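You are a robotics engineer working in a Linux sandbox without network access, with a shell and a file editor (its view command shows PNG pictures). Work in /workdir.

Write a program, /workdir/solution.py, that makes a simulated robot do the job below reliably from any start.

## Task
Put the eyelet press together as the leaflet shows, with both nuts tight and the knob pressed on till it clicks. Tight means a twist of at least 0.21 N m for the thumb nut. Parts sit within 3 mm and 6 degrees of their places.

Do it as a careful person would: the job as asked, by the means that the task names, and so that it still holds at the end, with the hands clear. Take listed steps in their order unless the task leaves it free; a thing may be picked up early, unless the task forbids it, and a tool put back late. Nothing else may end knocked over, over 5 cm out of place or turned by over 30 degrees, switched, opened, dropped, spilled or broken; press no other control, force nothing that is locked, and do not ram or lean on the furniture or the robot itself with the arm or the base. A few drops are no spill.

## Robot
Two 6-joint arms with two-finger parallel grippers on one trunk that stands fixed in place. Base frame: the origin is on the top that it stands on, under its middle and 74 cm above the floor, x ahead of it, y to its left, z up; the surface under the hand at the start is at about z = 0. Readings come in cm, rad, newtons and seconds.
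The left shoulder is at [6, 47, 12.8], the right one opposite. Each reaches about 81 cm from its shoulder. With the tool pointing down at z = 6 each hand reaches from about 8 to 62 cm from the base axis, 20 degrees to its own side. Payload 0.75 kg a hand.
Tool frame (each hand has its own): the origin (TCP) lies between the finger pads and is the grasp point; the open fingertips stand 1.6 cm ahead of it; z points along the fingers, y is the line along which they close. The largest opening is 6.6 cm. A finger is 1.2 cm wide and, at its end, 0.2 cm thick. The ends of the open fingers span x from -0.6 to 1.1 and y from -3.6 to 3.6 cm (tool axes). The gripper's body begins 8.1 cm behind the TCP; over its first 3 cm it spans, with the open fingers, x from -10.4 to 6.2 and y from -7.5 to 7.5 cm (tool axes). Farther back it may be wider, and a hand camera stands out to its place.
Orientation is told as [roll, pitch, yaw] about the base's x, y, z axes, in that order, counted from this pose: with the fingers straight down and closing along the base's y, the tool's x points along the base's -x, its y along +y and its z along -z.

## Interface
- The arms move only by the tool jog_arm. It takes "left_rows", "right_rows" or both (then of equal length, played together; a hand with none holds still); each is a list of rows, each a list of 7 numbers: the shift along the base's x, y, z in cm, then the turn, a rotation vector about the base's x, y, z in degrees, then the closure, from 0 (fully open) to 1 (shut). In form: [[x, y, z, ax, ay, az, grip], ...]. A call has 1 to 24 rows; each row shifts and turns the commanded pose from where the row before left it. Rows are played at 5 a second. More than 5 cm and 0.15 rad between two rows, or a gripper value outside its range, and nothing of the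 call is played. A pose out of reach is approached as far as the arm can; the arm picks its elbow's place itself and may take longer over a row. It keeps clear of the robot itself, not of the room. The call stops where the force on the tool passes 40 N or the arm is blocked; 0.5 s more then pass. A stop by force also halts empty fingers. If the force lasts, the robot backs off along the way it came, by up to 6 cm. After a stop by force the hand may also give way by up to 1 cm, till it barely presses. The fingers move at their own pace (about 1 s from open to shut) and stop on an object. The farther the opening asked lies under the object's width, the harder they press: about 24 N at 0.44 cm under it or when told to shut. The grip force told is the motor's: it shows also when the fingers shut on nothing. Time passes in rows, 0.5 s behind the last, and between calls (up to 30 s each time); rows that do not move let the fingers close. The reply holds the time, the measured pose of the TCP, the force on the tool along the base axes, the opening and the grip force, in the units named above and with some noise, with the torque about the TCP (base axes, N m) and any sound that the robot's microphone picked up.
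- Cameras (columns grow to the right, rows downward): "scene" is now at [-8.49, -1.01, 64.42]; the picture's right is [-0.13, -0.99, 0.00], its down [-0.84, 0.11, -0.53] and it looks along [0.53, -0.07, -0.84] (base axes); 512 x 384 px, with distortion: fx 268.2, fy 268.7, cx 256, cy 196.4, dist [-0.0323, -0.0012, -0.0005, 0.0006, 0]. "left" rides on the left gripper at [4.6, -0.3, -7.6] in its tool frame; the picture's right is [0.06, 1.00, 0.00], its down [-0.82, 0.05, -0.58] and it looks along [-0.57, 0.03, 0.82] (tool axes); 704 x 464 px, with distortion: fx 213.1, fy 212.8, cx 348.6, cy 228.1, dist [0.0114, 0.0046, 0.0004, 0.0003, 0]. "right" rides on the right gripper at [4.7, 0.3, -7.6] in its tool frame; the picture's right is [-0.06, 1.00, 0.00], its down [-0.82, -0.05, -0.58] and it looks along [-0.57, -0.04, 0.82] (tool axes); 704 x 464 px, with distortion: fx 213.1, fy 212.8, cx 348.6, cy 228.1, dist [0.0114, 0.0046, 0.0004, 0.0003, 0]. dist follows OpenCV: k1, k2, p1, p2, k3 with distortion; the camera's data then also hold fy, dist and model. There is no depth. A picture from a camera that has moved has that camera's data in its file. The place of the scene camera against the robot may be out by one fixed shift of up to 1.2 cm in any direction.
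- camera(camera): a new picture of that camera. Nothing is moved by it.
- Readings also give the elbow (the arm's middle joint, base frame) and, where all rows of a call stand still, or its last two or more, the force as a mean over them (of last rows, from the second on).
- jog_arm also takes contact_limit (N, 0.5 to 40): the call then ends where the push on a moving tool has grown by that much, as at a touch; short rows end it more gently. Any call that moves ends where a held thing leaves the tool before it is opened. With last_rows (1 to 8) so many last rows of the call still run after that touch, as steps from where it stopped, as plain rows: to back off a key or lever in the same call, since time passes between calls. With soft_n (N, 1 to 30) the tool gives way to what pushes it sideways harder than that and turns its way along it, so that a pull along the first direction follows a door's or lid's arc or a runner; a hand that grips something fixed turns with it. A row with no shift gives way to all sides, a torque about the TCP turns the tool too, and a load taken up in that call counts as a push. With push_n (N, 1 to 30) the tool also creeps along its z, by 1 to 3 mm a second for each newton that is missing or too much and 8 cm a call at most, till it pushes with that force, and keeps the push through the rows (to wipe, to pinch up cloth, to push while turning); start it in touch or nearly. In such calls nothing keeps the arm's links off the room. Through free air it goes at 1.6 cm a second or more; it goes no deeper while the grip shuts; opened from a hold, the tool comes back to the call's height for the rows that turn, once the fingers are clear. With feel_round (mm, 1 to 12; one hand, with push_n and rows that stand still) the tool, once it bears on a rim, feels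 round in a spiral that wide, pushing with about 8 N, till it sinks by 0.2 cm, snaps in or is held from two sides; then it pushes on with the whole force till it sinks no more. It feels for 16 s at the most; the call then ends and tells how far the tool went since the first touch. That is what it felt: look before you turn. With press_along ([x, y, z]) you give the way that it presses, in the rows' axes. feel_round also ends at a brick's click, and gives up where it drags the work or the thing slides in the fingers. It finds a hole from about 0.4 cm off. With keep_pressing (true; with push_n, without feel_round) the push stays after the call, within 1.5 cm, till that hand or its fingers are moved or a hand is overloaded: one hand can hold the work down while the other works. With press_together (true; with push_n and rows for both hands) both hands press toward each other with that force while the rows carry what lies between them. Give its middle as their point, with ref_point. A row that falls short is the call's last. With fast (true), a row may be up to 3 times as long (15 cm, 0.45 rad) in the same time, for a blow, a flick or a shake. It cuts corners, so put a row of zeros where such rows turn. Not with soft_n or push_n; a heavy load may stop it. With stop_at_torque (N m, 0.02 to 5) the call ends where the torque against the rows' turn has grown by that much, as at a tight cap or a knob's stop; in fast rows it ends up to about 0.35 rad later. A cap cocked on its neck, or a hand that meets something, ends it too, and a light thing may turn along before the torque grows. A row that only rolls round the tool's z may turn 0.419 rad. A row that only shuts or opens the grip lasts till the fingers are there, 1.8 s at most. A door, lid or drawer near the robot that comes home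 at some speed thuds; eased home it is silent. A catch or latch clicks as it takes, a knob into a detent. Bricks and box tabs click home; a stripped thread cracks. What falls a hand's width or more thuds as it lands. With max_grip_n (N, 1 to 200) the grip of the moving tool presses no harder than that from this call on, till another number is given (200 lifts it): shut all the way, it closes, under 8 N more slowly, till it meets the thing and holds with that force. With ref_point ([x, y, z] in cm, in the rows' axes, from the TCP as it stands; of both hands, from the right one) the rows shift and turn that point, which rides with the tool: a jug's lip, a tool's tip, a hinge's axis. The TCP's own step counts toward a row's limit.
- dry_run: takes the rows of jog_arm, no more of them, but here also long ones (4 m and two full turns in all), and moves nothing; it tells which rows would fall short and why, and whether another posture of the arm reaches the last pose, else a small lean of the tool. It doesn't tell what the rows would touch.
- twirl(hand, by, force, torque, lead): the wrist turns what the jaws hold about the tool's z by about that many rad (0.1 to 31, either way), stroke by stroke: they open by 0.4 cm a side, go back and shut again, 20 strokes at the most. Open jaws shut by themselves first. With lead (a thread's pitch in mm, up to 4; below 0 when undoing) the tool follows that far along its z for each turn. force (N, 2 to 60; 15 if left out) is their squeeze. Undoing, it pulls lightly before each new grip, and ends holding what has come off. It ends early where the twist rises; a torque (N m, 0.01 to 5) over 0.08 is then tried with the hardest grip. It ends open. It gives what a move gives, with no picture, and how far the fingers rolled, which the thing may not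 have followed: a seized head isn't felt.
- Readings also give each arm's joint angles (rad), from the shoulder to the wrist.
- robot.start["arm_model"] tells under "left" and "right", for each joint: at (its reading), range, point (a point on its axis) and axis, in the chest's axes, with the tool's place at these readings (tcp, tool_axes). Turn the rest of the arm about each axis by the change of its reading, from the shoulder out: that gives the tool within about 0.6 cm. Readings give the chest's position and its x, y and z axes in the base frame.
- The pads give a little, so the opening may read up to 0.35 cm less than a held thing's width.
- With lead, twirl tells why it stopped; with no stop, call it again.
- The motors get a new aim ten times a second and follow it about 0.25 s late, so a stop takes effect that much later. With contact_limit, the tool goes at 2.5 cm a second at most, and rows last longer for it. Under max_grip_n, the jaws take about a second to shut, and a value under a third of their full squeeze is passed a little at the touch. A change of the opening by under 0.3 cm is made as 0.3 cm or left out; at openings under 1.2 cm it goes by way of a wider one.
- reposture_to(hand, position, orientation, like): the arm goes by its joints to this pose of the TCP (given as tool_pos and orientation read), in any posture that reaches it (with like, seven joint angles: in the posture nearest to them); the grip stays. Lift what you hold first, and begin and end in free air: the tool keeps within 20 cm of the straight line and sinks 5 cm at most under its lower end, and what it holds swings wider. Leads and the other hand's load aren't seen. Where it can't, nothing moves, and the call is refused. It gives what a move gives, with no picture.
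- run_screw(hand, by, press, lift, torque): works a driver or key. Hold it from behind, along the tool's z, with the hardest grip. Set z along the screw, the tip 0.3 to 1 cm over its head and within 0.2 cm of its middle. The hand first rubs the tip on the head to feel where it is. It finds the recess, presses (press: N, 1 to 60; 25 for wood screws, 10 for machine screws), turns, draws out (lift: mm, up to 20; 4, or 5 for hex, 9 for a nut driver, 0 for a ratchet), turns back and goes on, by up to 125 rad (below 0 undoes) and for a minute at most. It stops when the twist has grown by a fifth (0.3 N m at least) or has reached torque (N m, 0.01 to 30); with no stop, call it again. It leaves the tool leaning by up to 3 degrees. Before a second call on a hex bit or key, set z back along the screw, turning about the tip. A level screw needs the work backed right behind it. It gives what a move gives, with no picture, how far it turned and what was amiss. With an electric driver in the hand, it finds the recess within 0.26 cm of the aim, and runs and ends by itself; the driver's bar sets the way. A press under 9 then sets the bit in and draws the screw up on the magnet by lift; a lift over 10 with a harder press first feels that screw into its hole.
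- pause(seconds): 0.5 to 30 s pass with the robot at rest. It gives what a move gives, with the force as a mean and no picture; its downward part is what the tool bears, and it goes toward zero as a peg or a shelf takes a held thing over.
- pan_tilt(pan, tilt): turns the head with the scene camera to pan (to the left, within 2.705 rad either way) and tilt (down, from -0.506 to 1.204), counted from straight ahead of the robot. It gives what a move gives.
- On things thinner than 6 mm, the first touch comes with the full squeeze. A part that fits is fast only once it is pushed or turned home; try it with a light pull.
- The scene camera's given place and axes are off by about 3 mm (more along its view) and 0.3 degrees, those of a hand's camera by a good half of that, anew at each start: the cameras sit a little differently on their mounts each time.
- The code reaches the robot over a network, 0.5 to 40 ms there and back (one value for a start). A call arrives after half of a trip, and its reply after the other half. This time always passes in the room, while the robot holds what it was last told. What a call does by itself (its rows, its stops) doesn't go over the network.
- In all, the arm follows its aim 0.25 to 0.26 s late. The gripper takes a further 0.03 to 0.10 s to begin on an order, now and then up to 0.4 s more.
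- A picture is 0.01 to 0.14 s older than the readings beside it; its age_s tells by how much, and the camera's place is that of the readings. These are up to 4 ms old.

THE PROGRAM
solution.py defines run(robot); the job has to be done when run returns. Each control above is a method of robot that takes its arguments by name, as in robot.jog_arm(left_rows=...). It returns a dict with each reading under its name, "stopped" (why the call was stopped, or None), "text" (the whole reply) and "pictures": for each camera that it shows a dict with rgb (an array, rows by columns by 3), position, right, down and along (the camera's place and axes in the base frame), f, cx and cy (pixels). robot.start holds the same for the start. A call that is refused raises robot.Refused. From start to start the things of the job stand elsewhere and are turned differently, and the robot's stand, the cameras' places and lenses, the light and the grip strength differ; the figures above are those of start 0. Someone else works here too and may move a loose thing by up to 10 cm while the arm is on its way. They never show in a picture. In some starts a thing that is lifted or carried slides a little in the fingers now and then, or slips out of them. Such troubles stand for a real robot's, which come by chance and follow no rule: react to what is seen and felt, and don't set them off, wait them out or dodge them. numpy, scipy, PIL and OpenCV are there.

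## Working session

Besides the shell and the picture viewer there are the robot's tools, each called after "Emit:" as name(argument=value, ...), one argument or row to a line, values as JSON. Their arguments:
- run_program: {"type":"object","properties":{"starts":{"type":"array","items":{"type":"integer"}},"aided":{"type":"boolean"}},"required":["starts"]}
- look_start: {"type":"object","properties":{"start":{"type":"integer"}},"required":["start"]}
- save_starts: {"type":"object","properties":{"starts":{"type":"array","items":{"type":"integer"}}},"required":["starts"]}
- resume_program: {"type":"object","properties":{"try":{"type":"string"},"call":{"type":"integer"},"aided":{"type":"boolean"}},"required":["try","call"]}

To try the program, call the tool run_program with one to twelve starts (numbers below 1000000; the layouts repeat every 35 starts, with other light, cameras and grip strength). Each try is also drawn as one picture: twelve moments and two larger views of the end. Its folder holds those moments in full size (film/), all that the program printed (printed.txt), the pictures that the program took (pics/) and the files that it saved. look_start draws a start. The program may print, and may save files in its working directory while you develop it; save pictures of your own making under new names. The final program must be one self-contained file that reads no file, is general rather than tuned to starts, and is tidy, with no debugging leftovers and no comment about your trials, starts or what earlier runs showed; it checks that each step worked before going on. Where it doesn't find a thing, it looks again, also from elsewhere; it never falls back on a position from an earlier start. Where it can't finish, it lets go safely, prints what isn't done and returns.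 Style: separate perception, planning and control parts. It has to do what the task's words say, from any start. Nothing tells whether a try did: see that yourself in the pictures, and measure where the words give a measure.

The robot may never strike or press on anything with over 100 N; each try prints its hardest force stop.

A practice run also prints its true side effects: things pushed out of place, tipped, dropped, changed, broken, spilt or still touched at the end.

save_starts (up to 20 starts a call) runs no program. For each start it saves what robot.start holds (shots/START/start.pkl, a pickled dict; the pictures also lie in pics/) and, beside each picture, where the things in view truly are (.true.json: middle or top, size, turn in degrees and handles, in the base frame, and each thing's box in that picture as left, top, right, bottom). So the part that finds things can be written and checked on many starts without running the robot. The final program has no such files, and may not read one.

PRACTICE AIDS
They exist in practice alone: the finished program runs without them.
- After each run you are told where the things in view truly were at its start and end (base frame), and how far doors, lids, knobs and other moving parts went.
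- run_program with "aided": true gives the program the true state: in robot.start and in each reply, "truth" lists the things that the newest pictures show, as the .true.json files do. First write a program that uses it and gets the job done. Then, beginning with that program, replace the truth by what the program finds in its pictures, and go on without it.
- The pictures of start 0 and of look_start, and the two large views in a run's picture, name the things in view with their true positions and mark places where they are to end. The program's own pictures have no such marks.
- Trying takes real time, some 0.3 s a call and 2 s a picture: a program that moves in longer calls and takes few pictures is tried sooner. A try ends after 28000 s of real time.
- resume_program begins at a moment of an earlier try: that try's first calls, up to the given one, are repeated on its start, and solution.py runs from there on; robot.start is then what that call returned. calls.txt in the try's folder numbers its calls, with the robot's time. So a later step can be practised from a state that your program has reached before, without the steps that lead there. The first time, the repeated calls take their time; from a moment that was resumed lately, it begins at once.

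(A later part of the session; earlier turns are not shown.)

```bash
cd /workdir && wc -l src/*.py && cat src/a_geom.py src/b_parts.py src/c_robot.py
```

```text
   260 src/a_geom.py
   242 src/b_parts.py
   111 src/c_robot.py
   306 src/d_vision.py
   326 src/e_world.py
   367 src/f_plan.py
   219 src/g_control.py
   607 src/h_task.py
  2438 total
import contextlib
import itertools
import math
from dataclasses import dataclass
from functools import cached_property, lru_cache

import cv2
import numpy as np

# ======================================================================================
# Geometry. Lengths are in cm, angles in rad, poses are 4 x 4 matrices.
# ======================================================================================

EX, EY, EZ = np.eye(3)
DEG = np.pi / 180
norm = np.linalg.norm


def unit(v):
    v = np.asarray(v, float)
    return v / np.maximum(norm(v, axis=-1, keepdims=True), 1e-12)


def rot(vector):
    return cv2.Rodrigues(np.asarray(vector, float))[0]


def rotvec(matrix):
    return cv2.Rodrigues(np.ascontiguousarray(matrix[:3, :3]))[0].ravel()


def pose(position=(0, 0, 0), rotation=None):
    T = np.eye(4)
    T[:3, 3] = position
    if rotation is not None:
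        T[:3, :3] = rotation
    return T


def inv(T):
    return pose(-T[:3, :3].T @ T[:3, 3], T[:3, :3].T)


def apply(T, points):
    return np.asarray(points) @ T[:3, :3].T + T[:3, 3]


def shifted(T, shift):
    return pose(T[:3, 3] + shift, T[:3, :3])


def nudged(T, step):
    """T shifted by step[:3] and turned about its own origin by step[3:], in world axes."""
    return pose(T[:3, 3] + step[:3], rot(step[3:]) @ T[:3, :3])


def gap(A, B):
    """The step that nudges pose A to pose B."""
    return np.r_[B[:3, 3] - A[:3, 3], rotvec(B[:3, :3] @ A[:3, :3].T)]


def swing(a, b):
    """The shortest rotation that takes direction a to direction b."""
    a, b = unit(a), unit(b)
    axis = np.cross(a, b)
    if norm(axis) < 1e-9:
        axis = np.cross(a, EX if abs(a[0]) < 0.9 else EY)
    return rot(unit(axis) * angle_between(a, b))


def angle_between(a, b):
    return float(np.arccos(np.clip(unit(a) @ unit(b), -1, 1)))


def yaw_of(T):
    return float(np.arctan2(T[1, 0], T[0, 0]))


class Shape:
    """A rigid thing made of convex blocks and cylinders, with the edges that a camera sees."""

    FACES = 12

    def __init__(self, spacing=0.08):
        self.spacing = spacing
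        self.blocks = np.zeros((0, self.FACES, 4))   # face normals and offsets
        self.cylinders = np.zeros((0, 5))            # middle, half length, radius
        self.edges = np.zeros((0, 14))               # point, tangent, two normals, two weights
        self.flanks = np.zeros((0, 7))               # x, y, z, radius, normal (out, up), weight
        self.corners = np.zeros((0, 3))

    def _edge(self, points, tangent, normal_a, normal_b, outline, crease):
        n = len(points)
        columns = [np.broadcast_to(c, (n, 3)) for c in (points, tangent, normal_a, normal_b)]
        rows = np.hstack(columns + [np.broadcast_to([outline, crease], (n, 2))])
        self.edges = np.vstack([self.edges, rows])

    def _steps(self, length):
        n = max(1, int(round(length / self.spacing)))
        return (np.arange(n)[:, None] + 0.5) / n

    def line(self, a, b, normal_a, normal_b, outline=1.0, crease=1.0):
        a, b = np.asarray(a, float), np.asarray(b, float)
        self._edge(a + self._steps(norm(b - a)) * (b - a), unit(b - a), normal_a, normal_b,
                   outline, crease)
        return self

    def ring(self, centre, normal, radius, weight=1.0):
        """The rim of a hole in a flat face."""
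        phi = 2 * np.pi * self._steps(2 * np.pi * radius)
        u, v, _ = swing(EZ, normal).T
        out = np.cos(phi) * u + np.sin(phi) * v
        self._edge(centre + radius * out, np.cross(normal, out), normal, normal, weight, weight)
        return self

    def loft(self, bottom, top, weight=1.0, crease=0.5):
        """A convex block between two polygons that have equally many corners."""
        bottom, top = np.asarray(bottom, float), np.asarray(top, float)
        n, middle = len(bottom), (bottom + top).mean(0) / 2
        faces = [np.array([bottom[i - 1], bottom[i], top[i], top[i - 1]]) for i in range(n)]
        planes = []
        for face in faces + [bottom, top]:
            normal = unit(np.cross(face, np.roll(face, -1, 0)).sum(0))
            normal *= np.sign(normal @ (face.mean(0) - middle))
            planes.append(np.r_[normal, (face @ normal).max()])
        planes = np.array(planes)
        self.blocks = np.vstack([self.blocks, planes[None, np.arange(self.FACES) % (n + 2)]])
        self.corners = np.vstack([self.corners, bottom, top])
        for i in range(n):
            for a, b, other in ((bottom[i - 1], bottom[i], n), (top[i - 1], top[i], n + 1),
                                (bottom[i], top[i], (i + 1) % n)):
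                self.line(a, b, planes[i, :3], planes[other, :3], weight, weight * crease)
        return self

    def box(self, x, y, z, **weights):
        plan = [(x[0], y[0]), (x[1], y[0]), (x[1], y[1]), (x[0], y[1])]
        return self.loft([(*p, z[0]) for p in plan], [(*p, z[1]) for p in plan], **weights)

    def lathe(self, profile, at=(0, 0), weight=1.0, crease=0.5):
        """A turned solid about an upright axis; profile lists (radius, z) from the bottom up."""
        profile = np.array([(0, profile[0][1]), *profile, (0, profile[-1][1])], float)
        runs = np.diff(profile, axis=0)
        normals = unit(runs[:, ::-1] * [1, -1])
        for start, run, normal in zip(profile, runs, normals):
            if run[1] > 0:
                radius, z = start + run / 2
                row = [*at, z, run[1] / 2, radius - abs(run[0]) / 2]
                self.cylinders = np.vstack([self.cylinders, row])
                rows = [[*at, z, r, *normal, weight] for r, z in start + self._steps(norm(run)) * run]
                self.flanks = np.vstack([self.flanks, rows])
        for (radius, z), below, above in zip(profile[1:], normals, normals[1:]):
            phi = 2 * np.pi * self._steps(2 * np.pi * radius)
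            out = np.cos(phi) * EX + np.sin(phi) * EY
            circle = np.r_[at, z] + radius * out
            sharp = below @ above < 0.75
            self._edge(circle, np.cross(EZ, out), below[0] * out + below[1] * EZ,
                       above[0] * out + above[1] * EZ, weight, weight * crease * sharp)
            self.corners = np.vstack([self.corners, circle[::max(1, len(circle) // 16)]])
        return self

    def contour(self, eye):
        """Points, tangents, outward normals and weights of the edges that face the eye."""
        e = self.edges
        sight = unit(eye - e[:, :3])
        a, b = (sight * e[:, 6:9]).sum(1), (sight * e[:, 9:12]).sum(1)
        outline = (a > 0) != (b > 0)
        weight = np.where(outline, e[:, 12], e[:, 13] * (np.minimum(a, b) > 0.12))
        outward = (e[:, 6:9] + e[:, 9:12]) * outline[:, None]
        found = [np.c_[e[:, :6], outward, weight]]
        f = self.flanks
        to_eye = eye - f[:, :3]
        cosine = (f[:, 3] - f[:, 5] / f[:, 4] * to_eye[:, 2]) / (norm(to_eye[:, :2], axis=1) + 1e-9)
        f, to_eye, cosine = (v[np.abs(cosine) < 1] for v in (f, to_eye, cosine))
        for side in (-1, 1):
            phi = (np.arctan2(to_eye[:, 1], to_eye[:, 0]) + side * np.arccos(cosine))[:, None]
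            out = np.cos(phi) * EX + np.sin(phi) * EY
            found.append(np.c_[f[:, :3] + f[:, 3:4] * out, f[:, 4:5] * EZ - f[:, 5:6] * out,
                               f[:, 4:5] * out + f[:, 5:6] * EZ, f[:, 6]])
        found = np.vstack([rows[rows[:, 9] > 0] for rows in found])
        return found[:, :3], found[:, 3:6], found[:, 6:9], found[:, 9]

    def entry(self, eye, points, grow):
        """How far along each sight line from eye to a point (1 at the point) the shape begins."""
        ray = points - eye
        planes, c = self.blocks, self.cylinders
        speed = planes[..., :3] @ ray.T + 1e-12
        t = (planes[..., 3] + grow - planes[..., :3] @ eye)[..., None] / speed
        near, far = np.where(speed < 0, t, 0).max(1), np.where(speed > 0, t, np.inf).min(1)

        start, climb = eye - c[:, :3], ray[:, 2] + 1e-12
        t0, t1 = ((side * (c[:, 3:4] + grow) - start[:, 2:]) / climb for side in (-1, 1))
        a, b = (ray[:, :2] ** 2).sum(1) + 1e-12, start[:, :2] @ ray[:, :2].T
        outside = (start[:, :2] ** 2).sum(1) - (c[:, 4] + grow) ** 2
        root = np.sqrt(np.maximum(b ** 2 - a * outside[:, None], 0))
        near = np.vstack([near, np.maximum(np.minimum(t0, t1), (-b - root) / a)]).clip(0)
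        far = np.vstack([far, np.minimum(np.maximum(t0, t1), (root - b) / a)])
        return np.where(near < far, near, np.inf).min(0)

    def distance(self, points):
        """A lower bound of each point's distance from the shape; below zero inside it."""
        planes, c = self.blocks, self.cylinders
        from_blocks = (planes[..., :3] @ points.T - planes[..., 3:]).max(1)
        across = np.hypot(points[:, 0] - c[:, :1], points[:, 1] - c[:, 1:2]) - c[:, 4:]
        along = np.abs(points[:, 2] - c[:, 2:3]) - c[:, 3:4]
        from_cylinders = np.where((across > 0) & (along > 0), np.hypot(across, along),
                                  np.maximum(across, along))
        return np.vstack([from_blocks, from_cylinders]).min(0)

    @cached_property
    def middle(self):
        return (self.corners.min(0) + self.corners.max(0)) / 2

    @cached_property
    def radius(self):
        return norm(self.corners - self.middle, axis=1).max()

    @cached_property
    def skeleton(self):
        """The corners, and points along the edges and flanks, for collision checks."""
        f = self.flanks
        sides = [f[:, :3] + f[:, 3:4] * out for out in (EX, EY, -EX, -EY)]
        points = np.vstack([self.edges[:, :3], *sides])
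        kept = np.unique(np.round(points / 0.8), axis=0, return_index=True)[1]
        return np.vstack([self.corners, points[kept]])


class Body:
    """A shape at a pose. Moving things keep at least berth away from it."""

    def __init__(self, shape, at, berth=0.15, colours=("grey",)):
        self.shape, self.pose, self.berth, self.colours = shape, at, berth, colours

    @property
    def middle(self):
        return apply(self.pose, self.shape.middle)

    @property
    def corners(self):
        return apply(self.pose, self.shape.corners)

    @property
    def skeleton(self):
        return apply(self.pose, self.shape.skeleton)

    def local(self, points):
        return (points - self.pose[:3, 3]) @ self.pose[:3, :3]

    def distance(self, points):
        return self.shape.distance(self.local(points))

    def hides(self, eye, points, grow):
        """Which points the body, grown by a margin, hides from the eye."""
        ray, to_middle = points - eye, self.middle - eye
        nearest = (ray @ to_middle / (ray * ray).sum(1)).clip(0, 1)
        hidden = norm(nearest[:, None] * ray - to_middle, axis=1) < self.shape.radius + grow
        near = np.flatnonzero(hidden)
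        for first in range(0, len(near), 2000):
            some = near[first:first + 2000]
            hidden[some] = self.shape.entry(self.local(eye), self.local(points[some]), grow) < 1
        return hidden


# ======================================================================================
# The kit. Each part goes in along its own -z, with its leading end at z = 0.
# ======================================================================================

BOARD_TOP = 0.9
BOARD_X, BOARD_Y = (-11.5, 21.5), (-38, 38)
POSTS = (6.2, -6.2)
BED_TOP, SHOULDER, STUD_TOP = 2.2, 11.2, 14.8
PIVOT = 4.9


def bed_shape():
    shape = Shape(0.1).box((-5.5, 5.5), (-9.5, 9.5), (0, BED_TOP)).ring(BED_TOP * EZ, EZ, 0.65)
    for y in POSTS:
        shape.lathe([(0.7, BED_TOP), (0.7, SHOULDER - 0.06), (0.64, SHOULDER), (0.4, SHOULDER),
                     (0.4, STUD_TOP - 0.1), (0.3, STUD_TOP)], (0, y))
        shape.lathe([(0.3, BED_TOP), (0.3, BED_TOP + 1.3)], (3.8, np.sign(y) * 2.8), weight=0.3)
    label = [(x, y, BED_TOP) for x, y in ((-4.9, -4), (-3.5, -4), (-3.5, 4), (-4.9, 4))]
    for i in range(4):
        shape.line(label[i - 1], label[i], EZ, EZ)
    return shape


def board_shape():
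    """The board with its die block, pegs, pin rest and cleats, in the frame of the bed."""
    shape = Shape(0.2).box(BOARD_X, BOARD_Y, (-BOARD_TOP, 0), weight=0.5)
    shape.box((1.2, 4.8), (13.5, 30.5), (0, 4.0), weight=0.3)
    for y in (16, 22, 28):
        shape.ring(np.array([3, y, 4.0]), EZ, 0.72, weight=0.5)
    for y in (17, 23):
        shape.lathe([(0.6, 0), (0.6, 2.0)], (-6, y), weight=0)
    shape.box((3.3, 6.8), (-26.9, -25.1), (0, 2.0), weight=0)
    for side in (-1, 1):
        shape.box((-6.6, 6.6), (side * 7.5, side * 10.7), (0, 0.8), weight=0)
    return shape


def leaflet_shape():
    section = [(0, 0), (19.3, 0), (14.5, 26.5)]
    return Shape(0.3).loft(*([(x, y, z) for x, z in section] for y in (-21, 21)), crease=0)


def surroundings_shape():
    """What lies beyond the surveyed part of the bench, in the frame of the bed."""
    shape = Shape(2).box((42, 50), (-90, 90), (0, 60), weight=0)
    for side in (-1, 1):
        shape.box((-30, 42), (side * 64, side * 90), (0, 12), weight=0)
        shape.box((21, 42), (side * 41, side * 64), (0, 8), weight=0)
    return shape


def bar_shape(width, length, height, holes):
    shape = Shape().box((-width / 2, width / 2), (-length / 2, length / 2), (0, height))
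    for y, radius in holes:
        shape.ring(y * EY + height * EZ, EZ, radius).ring(y * EY, -EZ, radius)
    return shape


def head_shape():
    shape = bar_shape(4.2, 16.4, 1.8, [(-6.2, 0.45), (0, 0.65), (6.2, 0.45)])
    for side in (-1, 1):
        shape.box((side * 1.3, side * 2.1), (-1.6, 1.6), (1.8, 6.2))
        shape.ring(side * 2.1 * EX + PIVOT * EZ, side * EX, 0.45)
        shape.ring(side * 1.3 * EX + PIVOT * EZ, -side * EX, 0.45)
    return shape


def lever_shape():
    half = [(1.1, 0), (1.69, 0.48), (2.0, 1.5), (1.69, 2.68), (1.1, 3.1)]
    section = half + [(-y, z) for y, z in reversed(half)]
    shape = Shape().loft(*([(x, y, z) for y, z in section] for x in (-1.24, 1.24)))
    shape.lathe([(0.65, 3.1), (0.65, 7.92), (0.57, 8.0), (0.4, 8.0), (0.4, 9.1), (0.3, 9.2)])
    for side in (-1, 1):
        shape.ring(side * 1.24 * EX + 1.5 * EZ, side * EX, 0.47)
    return shape


def turned_shape(profile, top_hole=0.0, bottom_hole=0.0):
    shape = Shape(0.06).lathe(profile)
    if top_hole:
        shape.ring(profile[-1][1] * EZ, EZ, top_hole)
    if bottom_hole:
        shape.ring(np.zeros(3), -EZ, bottom_hole)
    return shape


def tipped(degrees, about=EY):
    return rot(about * degrees * DEG)


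def turns(count, either_way_up=False):
    """The rotations about its middle that leave a part as it was."""
    spins = [rot(EZ * 2 * np.pi * i / count) for i in range(count)]
    return spins + [spin @ tipped(180) for spin in spins if either_way_up]


@dataclass
class Looks:
    colours: tuple
    clarity: float                  # the share of its edges that pictures show as a rule
    brightness: tuple = (0, 999)


@dataclass(eq=False)
class Kind:
    name: str
    shape: Shape
    looks: Looks
    turns: list     # its symmetries
    rests: list     # the ways in which it can lie; it may be set down in the first two
    holds: list     # where the pads may take it: height on its axis, closing direction, width
    asides: tuple = (0.0,)      # how far to the side of its axis they may do so
    weight: float = 0.3         # N

    @property
    def is_round(self):
        return len(self.turns) > 4

    @cached_property
    def symmetries(self):
        return [pose(self.shape.middle - R @ self.shape.middle, R) for R in self.turns]

    @cached_property
    def filling(self):
        """Points that fill it evenly."""
        ticks = np.arange(-8.25, 8.3, 0.5)
        points = self.shape.middle + list(itertools.product(ticks, repeat=3))
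        return points[self.shape.distance(points) < 0.1]

    def attitudes(self, rest, degrees):
        """The different rotations that a way of resting allows, so many degrees apart."""
        found = []
        for yaw in range(0, 360, degrees):
            R = tipped(yaw, EZ) @ rest
            if not any(np.abs(R @ self.turns - known).max((1, 2)).min() < 1e-6 for known in found):
                found.append(R)
        return found

    def resting(self, rotation, spot):
        """The pose in which it rests, so rotated, with its middle over a spot of a flat surface."""
        x, y, _ = rotation @ self.shape.middle
        return pose(spot - [x, y, (self.shape.corners @ rotation[2]).min()], rotation)


UPRIGHT, LYING, INVERTED = tipped(0), tipped(90), tipped(180)

EDGE_GUIDE = Kind(
    "edge guide", bar_shape(1.4, 8.4, 1.8, [(-2.8, 0.35), (2.8, 0.35)]),
    Looks(("grey",), 0.88, (130, 999)), turns(2, True), [UPRIGHT, tipped(90, EX), LYING],
    [(0.9, EX, 1.4), (0.9, EZ, 1.8)], (0, -1.5, 1.5, -3, 3))
BOTTOM_DIE = Kind(
    "bottom die",
    turned_shape([(0.5, 0), (0.6, 0.1), (0.6, 1.4), (1.4, 1.4), (1.4, 2.9), (1.3, 3.0),
                  (0.5, 3.0), (0.3, 3.4)]),
    Looks(("brass",), 0.75), turns(24), [UPRIGHT, LYING, tipped(31), tipped(158)], [(2.2, EY, 2.8)], weight=0.8)
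SPRING = Kind(
    "return spring", turned_shape([(1.0, 0), (1.12, 0.1), (1.12, 4.5), (1.0, 4.6)], 0.88, 0.88),
    Looks(("grey",), 0.57), turns(24, True), [UPRIGHT, LYING], [(3.3, EY, 2.3)])
RAM = Kind(
    "ram bar", bar_shape(3.2, 16.4, 1.6, [(-6.2, 0.75), (0, 0.65), (6.2, 0.75)]),
    Looks(("orange",), 0.9), turns(2, True), [UPRIGHT, tipped(90, EX), LYING],
    [(0.8, EX, 3.2), (0.8, EZ, 1.6)], (0, -1.5, 1.5, -3, 3), weight=2.2)
TOP_DIE = Kind(
    "top die", turned_shape([(0.5, 0), (0.6, 0.1), (0.6, 3.4), (1.2, 3.4), (1.2, 4.5), (1.1, 4.6)]),
    Looks(("grey",), 0.75, (0, 135)), turns(24), [UPRIGHT, tipped(80), INVERTED], [(4.1, EY, 2.4)], weight=0.8)
HEAD = Kind(
    "press head", head_shape(),
    Looks(("blue",), 0.76), turns(2), [UPRIGHT, LYING, INVERTED, tipped(146, EX)], [(4.0, EX, 4.2)], weight=2.4)
NUT = Kind(
    "thumb nut", turned_shape([(0.85, 0), (0.85, 0.4), (1.4, 0.4), (1.4, 1.5)], 0.43, 0.43),
    Looks(("brass",), 0.82), turns(24), [UPRIGHT, LYING, INVERTED, tipped(20), tipped(45)],
    [(0.95, EY, 2.8), (0.75, EZ, 1.5), (0.75, -EZ, 1.5)])
PLUNGER = Kind(
    "plunger",
    turned_shape([(0.5, 0), (0.6, 0.1), (0.6, 3.85), (1.05, 3.85), (1.05, 4.9), (0.95, 5.0)]),
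    Looks(("grey",), 0.68, (100, 999)), turns(24), [UPRIGHT, tipped(83), INVERTED],
    [(4.5, EY, 2.1)])
LEVER = Kind(
    "cam lever", lever_shape(),
    Looks(("grey",), 0.75), turns(2), [UPRIGHT, LYING, tipped(103, EX)],
    [(5.6, rot(EZ * a * DEG) @ EX, 1.3) for a in range(0, 180, 30)], weight=2.2)
PIN = Kind(
    "pivot pin",
    turned_shape([(0.3, 0), (0.4, 0.1), (0.4, 4.7), (0.8, 4.7), (0.8, 6.42), (0.72, 6.5)]),
    Looks(("brass", "grey"), 0.74), turns(24), [tipped(86), INVERTED, tipped(117)],
    [(5.65, EY, 1.6)])
KNOB = Kind(
    "lever knob",
    turned_shape([(1.1, 0), (1.1, 1.3), (1.5, 1.8), (1.5, 3.0), (1.15, 3.6)], bottom_hole=0.43),
    Looks(("red",), 0.76), turns(24), [UPRIGHT, LYING, INVERTED], [(2.4, EY, 3.0), (1.8, EZ, 3.6), (1.8, -EZ, 3.6)])


class Part(Body):
    """One part of the kit. Its pose is None while its place is not known."""

    def __init__(self, kind, at=None):
        super().__init__(kind.shape, at, 0.35, kind.looks.colours)
        self.kind = kind
        self.tilt_doubt = 0.35      # degrees
        self.setbacks = 0

    def nearest_twin(self, at, target):
        """The pose that looks like at and is turned most nearly like target."""
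        twin = max((at @ S for S in self.kind.symmetries),
                   key=lambda T: np.trace(T[:3, :3].T @ target[:3, :3]))
        if self.kind.is_round:
            twin[:3, :3] = swing(target[:3, 2], twin[:3, 2]) @ target[:3, :3]
        return twin


@dataclass(eq=False)
class Step:
    """One step of the leaflet."""

    kind: Kind
    seat: np.ndarray        # the part's place, in the frame of the bed
    gates: tuple            # how far short of its place it has to thread into or onto something
    drop: float = 0.0       # how far short of its place it may be let go, to slide home by itself
    host: Kind = None       # the part whose hole or rod takes it, where that is not the bed
    snug: float = 0.0       # how far short of its place it rests till it is turned or pressed home
    push: float = 0.0       # the force in N with which it may be worked in


LEAFLET = [
    Step(EDGE_GUIDE, pose([3.8, 0, BED_TOP]), (1.3,)),
    Step(BOTTOM_DIE, pose([0, 0, 0.8]), (1.4,)),
    *(Step(SPRING, pose([0, y, BED_TOP]), (12.6, 9.0), 3.0) for y in POSTS),
    Step(RAM, pose([0, 0, 6.8]), (8.0, 4.4)),
    Step(TOP_DIE, pose([0, 0, 5.0]), (3.4,), 1.0, RAM),
    Step(HEAD, pose([0, 0, SHOULDER]), (3.6,)),
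    *(Step(NUT, pose([0, y, 13.0]), (1.8,), 1.0, snug=0.75) for y in POSTS),
    Step(PLUNGER, pose([0, 0, 9.6]), (3.4,), 2.8, HEAD),
    Step(LEVER, pose([0, 0, 14.6]), (2.8,), 0.0, HEAD),
    Step(PIN, pose([2.6, 0, SHOULDER + PIVOT], tipped(-90)), (4.7,), 0.0, HEAD, push=5),
    Step(KNOB, pose([0, 0, 22.6]), (1.2,), 0.3, LEVER, 0.3),
]


def step_of(kind):
    return next(step for step in LEAFLET if step.kind is kind)


# ======================================================================================
# The robot: kinematics and bulk of an arm.
# ======================================================================================

FULL_OPENING = 6.6
FINGERTIP = 1.6
POINTING_DOWN = np.diag([-1.0, 1.0, -1.0])


@lru_cache(maxsize=None)
def finger_shape(side):
    def section(x0, x1, inner, thickness, z):
        y0, y1 = side * inner, side * (inner + thickness)
        return [(x0, y0, z), (x1, y0, z), (x1, y1, z), (x0, y1, z)]

    tip, root = section(-0.2, 0.805, 0.014, 0.17, 1.617), section(-2.2, 1.936, 0.566, 2.057, -4)
    knuckle, slide = section(-2.8, 3.2, 0.7, 2.1, -5.6), section(-2.8, 2.8, 0.7, 2.1, -8.1)
    return (Shape(0.1).loft(tip, root, crease=0).loft(root, knuckle, weight=0)
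            .loft(knuckle, slide, weight=0))


def fingers_at(tool, opening):
    return [Body(finger_shape(side), tool @ pose(side * opening / 2 * EY), 2.2) for side in (-1, 1)]


GRIPPER = (Shape(0.8).box((-2.3, 2.1), (-7.5, 7.5), (-11, -8.1)).box((-2.3, 2.1), (-4, 4), (-9, -7.3))
           .box((2, 6.2), (-0.9, 0.9), (-9.8, -7.6)).box((-10.6, -6), (-2.2, 2.2), (-13.7, -9))
           .box((-6, -3), (-1.5, 1.5), (-12.5, -10.3)).box((-3.6, 2.4), (-2.8, 2.8), (-22, -11)))
FOREARM = Shape(0.8).box((-2, 32), (-3.5, 3.5), (-3, 3)).box((-4, 4), (-5.5, 5.5), (-3, 3))
UPPER_ARM = Shape(0.8).box((-2.5, 2.5), (-3, 3), (0, 33)).box((-3, 3), (-5.5, 5.5), (-5, 6))
ARM_BASE = (Shape(0.8).lathe([(10.5, 0), (10.5, 1.2), (7, 1.2), (7, 8)])
            .box((-20, -6), (-6, 6), (0, 5)))
GUARDS = [Body(Shape(0.8).lathe([(11.1, 0), (11.1, 8.3)]), pose([6, y, 0]), 0.7)
          for y in (47, -47)]       # the robot keeps its hands out of these, round the arms' bases
MAST = Body(Shape(0.8).lathe([(5.0, 0), (5.0, 3.3)]).box((-3.6, 3.6), (-3.4, 3.4), (3.3, 5.6))
            .lathe([(3.3, 5.6), (3.3, 9.6)])
            .loft(*([(x + 2.1 * a, 2.1 * b, z) for a, b in ((1, 1), (-1, 1), (-1, -1), (1, -1))]
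                    for x, z in ((-0.3, 9.6), (-14, 60))), weight=0), pose(), 0.3)
TABLE = Body(Shape(50).box((-15, 75), (-90, 90), (-3, 0)), pose())


class Linkage:
    """The six joints of one arm, in the posture with the elbow up and the wrist bent down."""

    UPPER, BEND, FORE, HAND = 30.585, 0.196, 30.0, 19.98
    LOWEST = np.array([-3.0, -1.7, 0.5, -2.9, 0.2, -2.95])
    HIGHEST = np.array([3.0, 1.17, 2.95, 2.9, 2.14, 2.95])
    FLANGE = rot(EY * np.pi / 2)
    SOFTNESS = np.array([6.5, 7, 6, 22, 10, 55]) * 1e-5     # rad per N cm

    def __init__(self, side):
        self.shoulder = np.array([6, 47 * side, 12.8])

    def frames(self, q):
        """The poses of upper arm, forearm and tool."""
        waist = rot(EZ * q[0])
        upper = pose(self.shoulder, waist @ rot(EY * q[1]))
        elbow = apply(upper, self.UPPER * np.array([math.sin(self.BEND), 0, math.cos(self.BEND)]))
        fore = pose(elbow, waist @ rot(EY * (q[1] + q[2] - np.pi / 2)))
        hand = fore[:3, :3] @ rot(EX * q[3]) @ rot(EY * q[4]) @ rot(EX * q[5])
        tcp = apply(fore, self.FORE * EX) + self.HAND * hand[:, 0]
        return upper, fore, pose(tcp, hand @ self.FLANGE)

    def tool(self, q):
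        return self.frames(q)[2]

    def joints(self, tool):
        """The joint angles for a tool pose; the elbow is straight where it is out of reach."""
        x, y, z = tool[:3, 3] - self.HAND * tool[:3, 2] - self.shoulder
        waist, out = math.atan2(y, x), math.hypot(x, y)
        a, b = self.UPPER, self.FORE
        c = min(max(math.hypot(out, z), 1.0), a + b - 1e-6)
        lift = math.atan2(out, z) - math.acos((a * a + c * c - b * b) / (2 * a * c)) - self.BEND
        elbow = np.pi - math.acos((a * a + b * b - c * c) / (2 * a * b)) + self.BEND
        fore = rot(EZ * waist) @ rot(EY * (lift + elbow - np.pi / 2))
        m = fore.T @ tool[:3, :3] @ self.FLANGE.T
        return np.array([waist, lift, elbow, math.atan2(m[1, 0], -m[2, 0]),
                         math.atan2(math.hypot(m[1, 0], m[2, 0]), m[0, 0]),
                         math.atan2(m[0, 1], m[0, 2])])

    def jacobian(self, q):
        here = self.tool(q)
        return np.array([gap(here, self.tool(q + 1e-3 * e)) / 1e-3 for e in np.eye(6)]).T

    def slack(self, q):
        """How far the joints trail their commands when they turn down and when they turn up."""
        def height(q):
            _, fore, tool = self.frames(q)
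            return fore[2, 3] / 30 + 0.78 * fore[2, 0] + 0.19 * tool[2, 2]

        weight = (np.array([height(q + 1e-3 * e) for e in np.eye(6)]) - height(q)) / 1e-3
        sag = weight * [0, 14.2, 12.3, 46, 19.8, 0]
        friction = [5.9, 2.1, 5.6, 1.4, 2.0, 4.8] + np.abs(sag) * [0, 0.49, 0.27, 0.3, 0, 0]
        return np.array([sag - friction, sag + friction]) / 1000

    def strain(self, tool):
        """How awkward a tool pose is: near zero when easy, infinite when out of range."""
        q = self.joints(tool)
        room = np.minimum(q - self.LOWEST, self.HIGHEST - q)
        if room.min() < 0:
            return np.inf
        return 3 * ((1 - room / 0.5).clip(0) ** 2).sum() + 0.3 * q[3] ** 2 + 0.06 * q[5] ** 2

    def bodies(self, tool, opening):
        """Both fingers, the gripper, the forearm, the upper arm and the base."""
        upper, fore, _ = self.frames(self.joints(tool))
        return fingers_at(tool, opening) + [
            Body(GRIPPER, tool, 2.5), Body(FOREARM, fore, 3.0), Body(UPPER_ARM, upper, 2.0),
            Body(ARM_BASE, pose(self.shoulder * [1, 1, 0]), 0.3)]
```

```bash
cd /workdir && cat src/g_control.py
```

```text
# ======================================================================================
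# Control: one arm with its gripper and camera.
# ======================================================================================

class Arm:
    """Moves a hand to true poses, making up for the soft joints' sag and friction."""

    def __init__(self, robot, name):
        self.robot, self.name = robot, name
        self.side = 1 if name == "left" else -1
        self.linkage = Linkage(self.side)
        self.deviation = Deviation(self.linkage)
        self.held, self.load = None, None   # the part in the fingers, and its body in tool axes
        self.q = self.picture = self.read_mount = self.mount = None
        self.sounds = []
        self._read(robot.start)
        self.closure = float(np.clip(1 - self.opening / FULL_OPENING, 0, 1))
        self._forget_command()

    @property
    def pose(self):
        return self.deviation.true_pose(self.q)

    @property
    def bodies(self):
        return self.linkage.bodies(self.pose, self.opening)

    @property
    def lag(self):
        return self.linkage.joints(self.command) - self.q

    def _read(self, reply):
        roll, pitch, yaw = reply[f"{self.name}_orientation"]
        turn = rot(EZ * yaw) @ rot(EY * pitch) @ rot(EX * roll) @ POINTING_DOWN
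        angles = np.delete(reply[f"{self.name}_joint angles"], 2)
        angles[[0, 3, 5]] *= -self.side
        self._set_reading(pose(reply[f"{self.name}_tool_pos"], turn), angles)
        self.opening = reply[f"{self.name}_opening"]
        self.twist = -turn[:, 2] @ reply[f"{self.name}_moment"]
        if reply.get("heard"):
            self.sounds.append(str(reply["heard"]))

    def _set_reading(self, tool, angles):
        """Merge the rounded readings of the tool's pose and of the joints."""
        weights = np.repeat([0.08, 1], 3)
        J = weights[:, None] * self.linkage.jacobian(angles)
        error = weights * gap(self.linkage.tool(angles), tool)
        q = angles + np.linalg.solve(J.T @ J + np.eye(6), J.T @ error)
        self.deviation.travel(0 if self.q is None else norm(q - self.q))
        self.q = q
        self.carry_along()

    def carry_along(self):
        if self.held:
            self.held.pose = self.pose @ self.load.pose

    def note_hold(self, part):
        """Take the part, where it is now, to be fixed in the fingers; None for empty fingers."""
        self.held, self.load = part, part and Body(part.shape, inv(self.pose) @ part.pose)

    def holding_at(self, at):
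        """The tool pose that puts the held part at a pose, or at its nearest twin."""
        self.carry_along()
        self.held.pose = self.held.nearest_twin(self.held.pose, at)
        self.note_hold(self.held)
        return at @ inv(self.load.pose)

    def _flex(self, force, point, q):
        """How far the joints give when a point of the tool exerts a force in N."""
        wrench = np.r_[force, np.cross(self.linkage.tool(q)[:3, :3] @ point, force)]
        return self.linkage.SOFTNESS * (wrench @ self.linkage.jacobian(q))

    def _slack(self, q):
        burden = self._flex(self.held.kind.weight * EZ, self.load.middle, q) if self.held else 0
        return self.linkage.slack(q) + burden

    def _forget_command(self):
        self.command = self.linkage.tool(self.q + self.linkage.slack(self.q).mean(0))
        self.trim = np.zeros(6)

    def take_command(self):
        """Command the present pose outright, so that later rows count from a known one."""
        self._forget_command()
        R = self.command[:3, :3] @ POINTING_DOWN
        angles = [math.atan2(R[2, 1], R[2, 2]), -math.asin(R[2, 0]), yaw_of(R)]
        with contextlib.suppress(self.robot.Refused):
            self._read(self.robot.reposture_to(
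                hand=self.name, position=self.command[:3, 3].tolist(), orientation=angles))

    def _jog(self, commands, longest_turn=0.149):
        """Play one row, or more if it is too long, to each commanded pose."""
        rows = []
        for command in commands:
            step = gap(self.command, command)
            count = int(max(norm(step[:3]) / 4.95, norm(step[3:]) / longest_turn)) + 1
            rows += [np.r_[step[:3] / count, step[3:] / count / DEG, self.closure].tolist()] * count
            self.command = command
        for first in range(0, len(rows), 24):
            reply = self.robot.jog_arm(**{f"{self.name}_rows": rows[first:first + 24]})
            self._read(reply)
            if reply["stopped"]:
                self._forget_command()
                raise Mishap(reply["stopped"])

    def follow(self, path):
        """Go through true poses, one for each row."""
        q, lag, commands = self.deviation.joints_for(nudged(self.pose, self.trim)), self.lag, []
        for tool in path:
            before, q = q, self.deviation.joints_for(nudged(tool, self.trim))
            lag = (lag + 20 * (q - before)).clip(*self._slack(q))
            commands.append(self.linkage.tool(q + lag))
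        self._jog(commands)

    def glide(self, goal, stride=0.7):
        """A short straight move."""
        start, step = self.pose, gap(self.pose, goal)
        count = int(max(norm(step[:3]), 15 * norm(step[3:])) / stride) + 1
        self.follow([between(start, goal, share) for share in np.r_[0.2, 1:count + 1] / count])

    def withdraw(self, shift):
        self.trim = np.zeros(6)
        self.glide(shifted(self.pose, shift))

    def aim(self, goal, direction, point, tolerance=0.07):
        """Come up to a pose along a direction, again and again, till a point of the tool is in line.

        Each run-up turns every joint the same way, so that what it misses by can be trimmed away.
        """
        back = shifted(goal, -0.7 * direction)
        end = self.deviation.joints_for(goal)
        run = end - self.deviation.joints_for(back)
        run[:3] = np.copysign(np.abs(run[:3]).clip(0.007), run[:3])
        run_up = [self.deviation.true_pose(end - share * run) for share in (1, 1, 0.5, 0.15, 0)]
        for attempt in range(6):
            self.follow([back] + run_up)
            if norm(gap(self.pose, goal)[:3]) > 0.7:
                raise Mishap(f"something is in the way of the {self.name} hand")
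            self.trim += (0.35 if self.trim.any() else 0.7) * gap(self.pose, goal).clip(-0.3, 0.3)
            miss = np.cross(apply(goal, point) - apply(self.pose, point), direction)
            if norm(miss) < tolerance * (1 + 0.15 * attempt):
                return

    def slide(self, goal, direction, stride=0.8):
        """Go on along a direction up to a pose, giving way sideways; returns how far is left."""
        while (left := gap(self.pose, goal)[:3] @ direction) > 0.1:
            start, step = self.pose, min(stride, left + 0.05)
            in_line = between(start, shifted(goal, -left * direction), 0.5)
            self.follow([shifted(in_line, share * step * direction) for share in (0.5, 1)])
            if gap(start, self.pose)[:3] @ direction < 0.5 * step:
                break
        return gap(self.pose, goal)[:3] @ direction

    def _bearing(self, force, point, q):
        """The command under which a point of the tool bears on what it touches with a force in N."""
        return self.linkage.tool(q + self._slack(q).mean(0) + self._flex(force, point, q))

    def press(self, force, point=PAD, at=None):
        command = self._bearing(force, point, self.q if at is None else self.deviation.joints_for(at))
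        self._jog([between(self.command, command, share) for share in (0.25, 0.5, 0.75, 1)])

    def work_in(self, force, lean, point):
        """Push with a force while leaning to all sides in turn with another."""
        sides = swing(EZ, force) @ np.array(turns(8)) @ EX
        self._jog([self._bearing(each, point, self.q)
                   for each in (0.7 * force, force, force, *(force + lean * sides), force)])
        self.relax()

    def relax(self):
        self.press(np.zeros(3))

    def set_opening(self, opening):
        closure = float(np.clip(1 - opening / FULL_OPENING, 0, 1))
        if abs(closure - self.closure) > 0.01:
            self.closure = closure
            self._jog([self.command])

    def rolled(self, tool, angle):
        """A tool pose turned about its own z till the last joint is at an angle."""
        return tool @ pose(rotation=rot((angle - self.deviation.joints_for(tool)[5]) * EZ))

    def roll(self, tool, angle, stride):
        """Turn the last joint to an angle while the others rest, in balance, at a pose."""
        q = self.deviation.joints_for(nudged(tool, self.trim))
        rest = (q + self.linkage.slack(q).mean(0))[:5]
        angles = np.linspace(self.q[5], angle, int(abs(angle - self.q[5]) / stride) + 2)
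        self._jog([self.linkage.tool(np.r_[rest, each]) for each in angles], longest_turn=0.415)

    def settle(self, goal, tolerance):
        """Trim away what the hand has drifted off a pose."""
        for _ in range(4):
            drift = gap(self.pose, goal)
            self.trim[:3] += 0.4 * drift[:3].clip(-0.3, 0.3)
            if norm(drift[:3] * [1, 1, 0.6]) < tolerance:
                return
            self.glide(goal)

    def _take_picture(self):
        self.picture = self.robot.camera(camera=self.name)["pictures"][self.name]

    def calibrate_camera(self):
        """Find the camera's true place on the hand from the fingers in its picture."""
        self._take_picture()
        self.read_mount = inv(self.linkage.tool(self.q)) @ camera_pose(self.picture)
        view = View(self.picture, self.read_mount, pose(), [])
        fingers = fingers_at(pose(), self.opening)
        Alignment(view, [view], fingers, [], spread(0.17, 0.17)).search().refine()
        self.mount = view.pose

    def view_from(self, tool, others):
        """The last picture's camera at a tool pose, with the robot's parts that may be in the way."""
        own = self.linkage.bodies(tool, self.opening)
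        return View(self.picture, tool, self.mount, own[:2] + own[4:] + others + [MAST])

    def view(self, others):
        self._take_picture()
        self._set_reading(camera_pose(self.picture) @ inv(self.read_mount), self.q)
        return self.view_from(self.pose, others)
```

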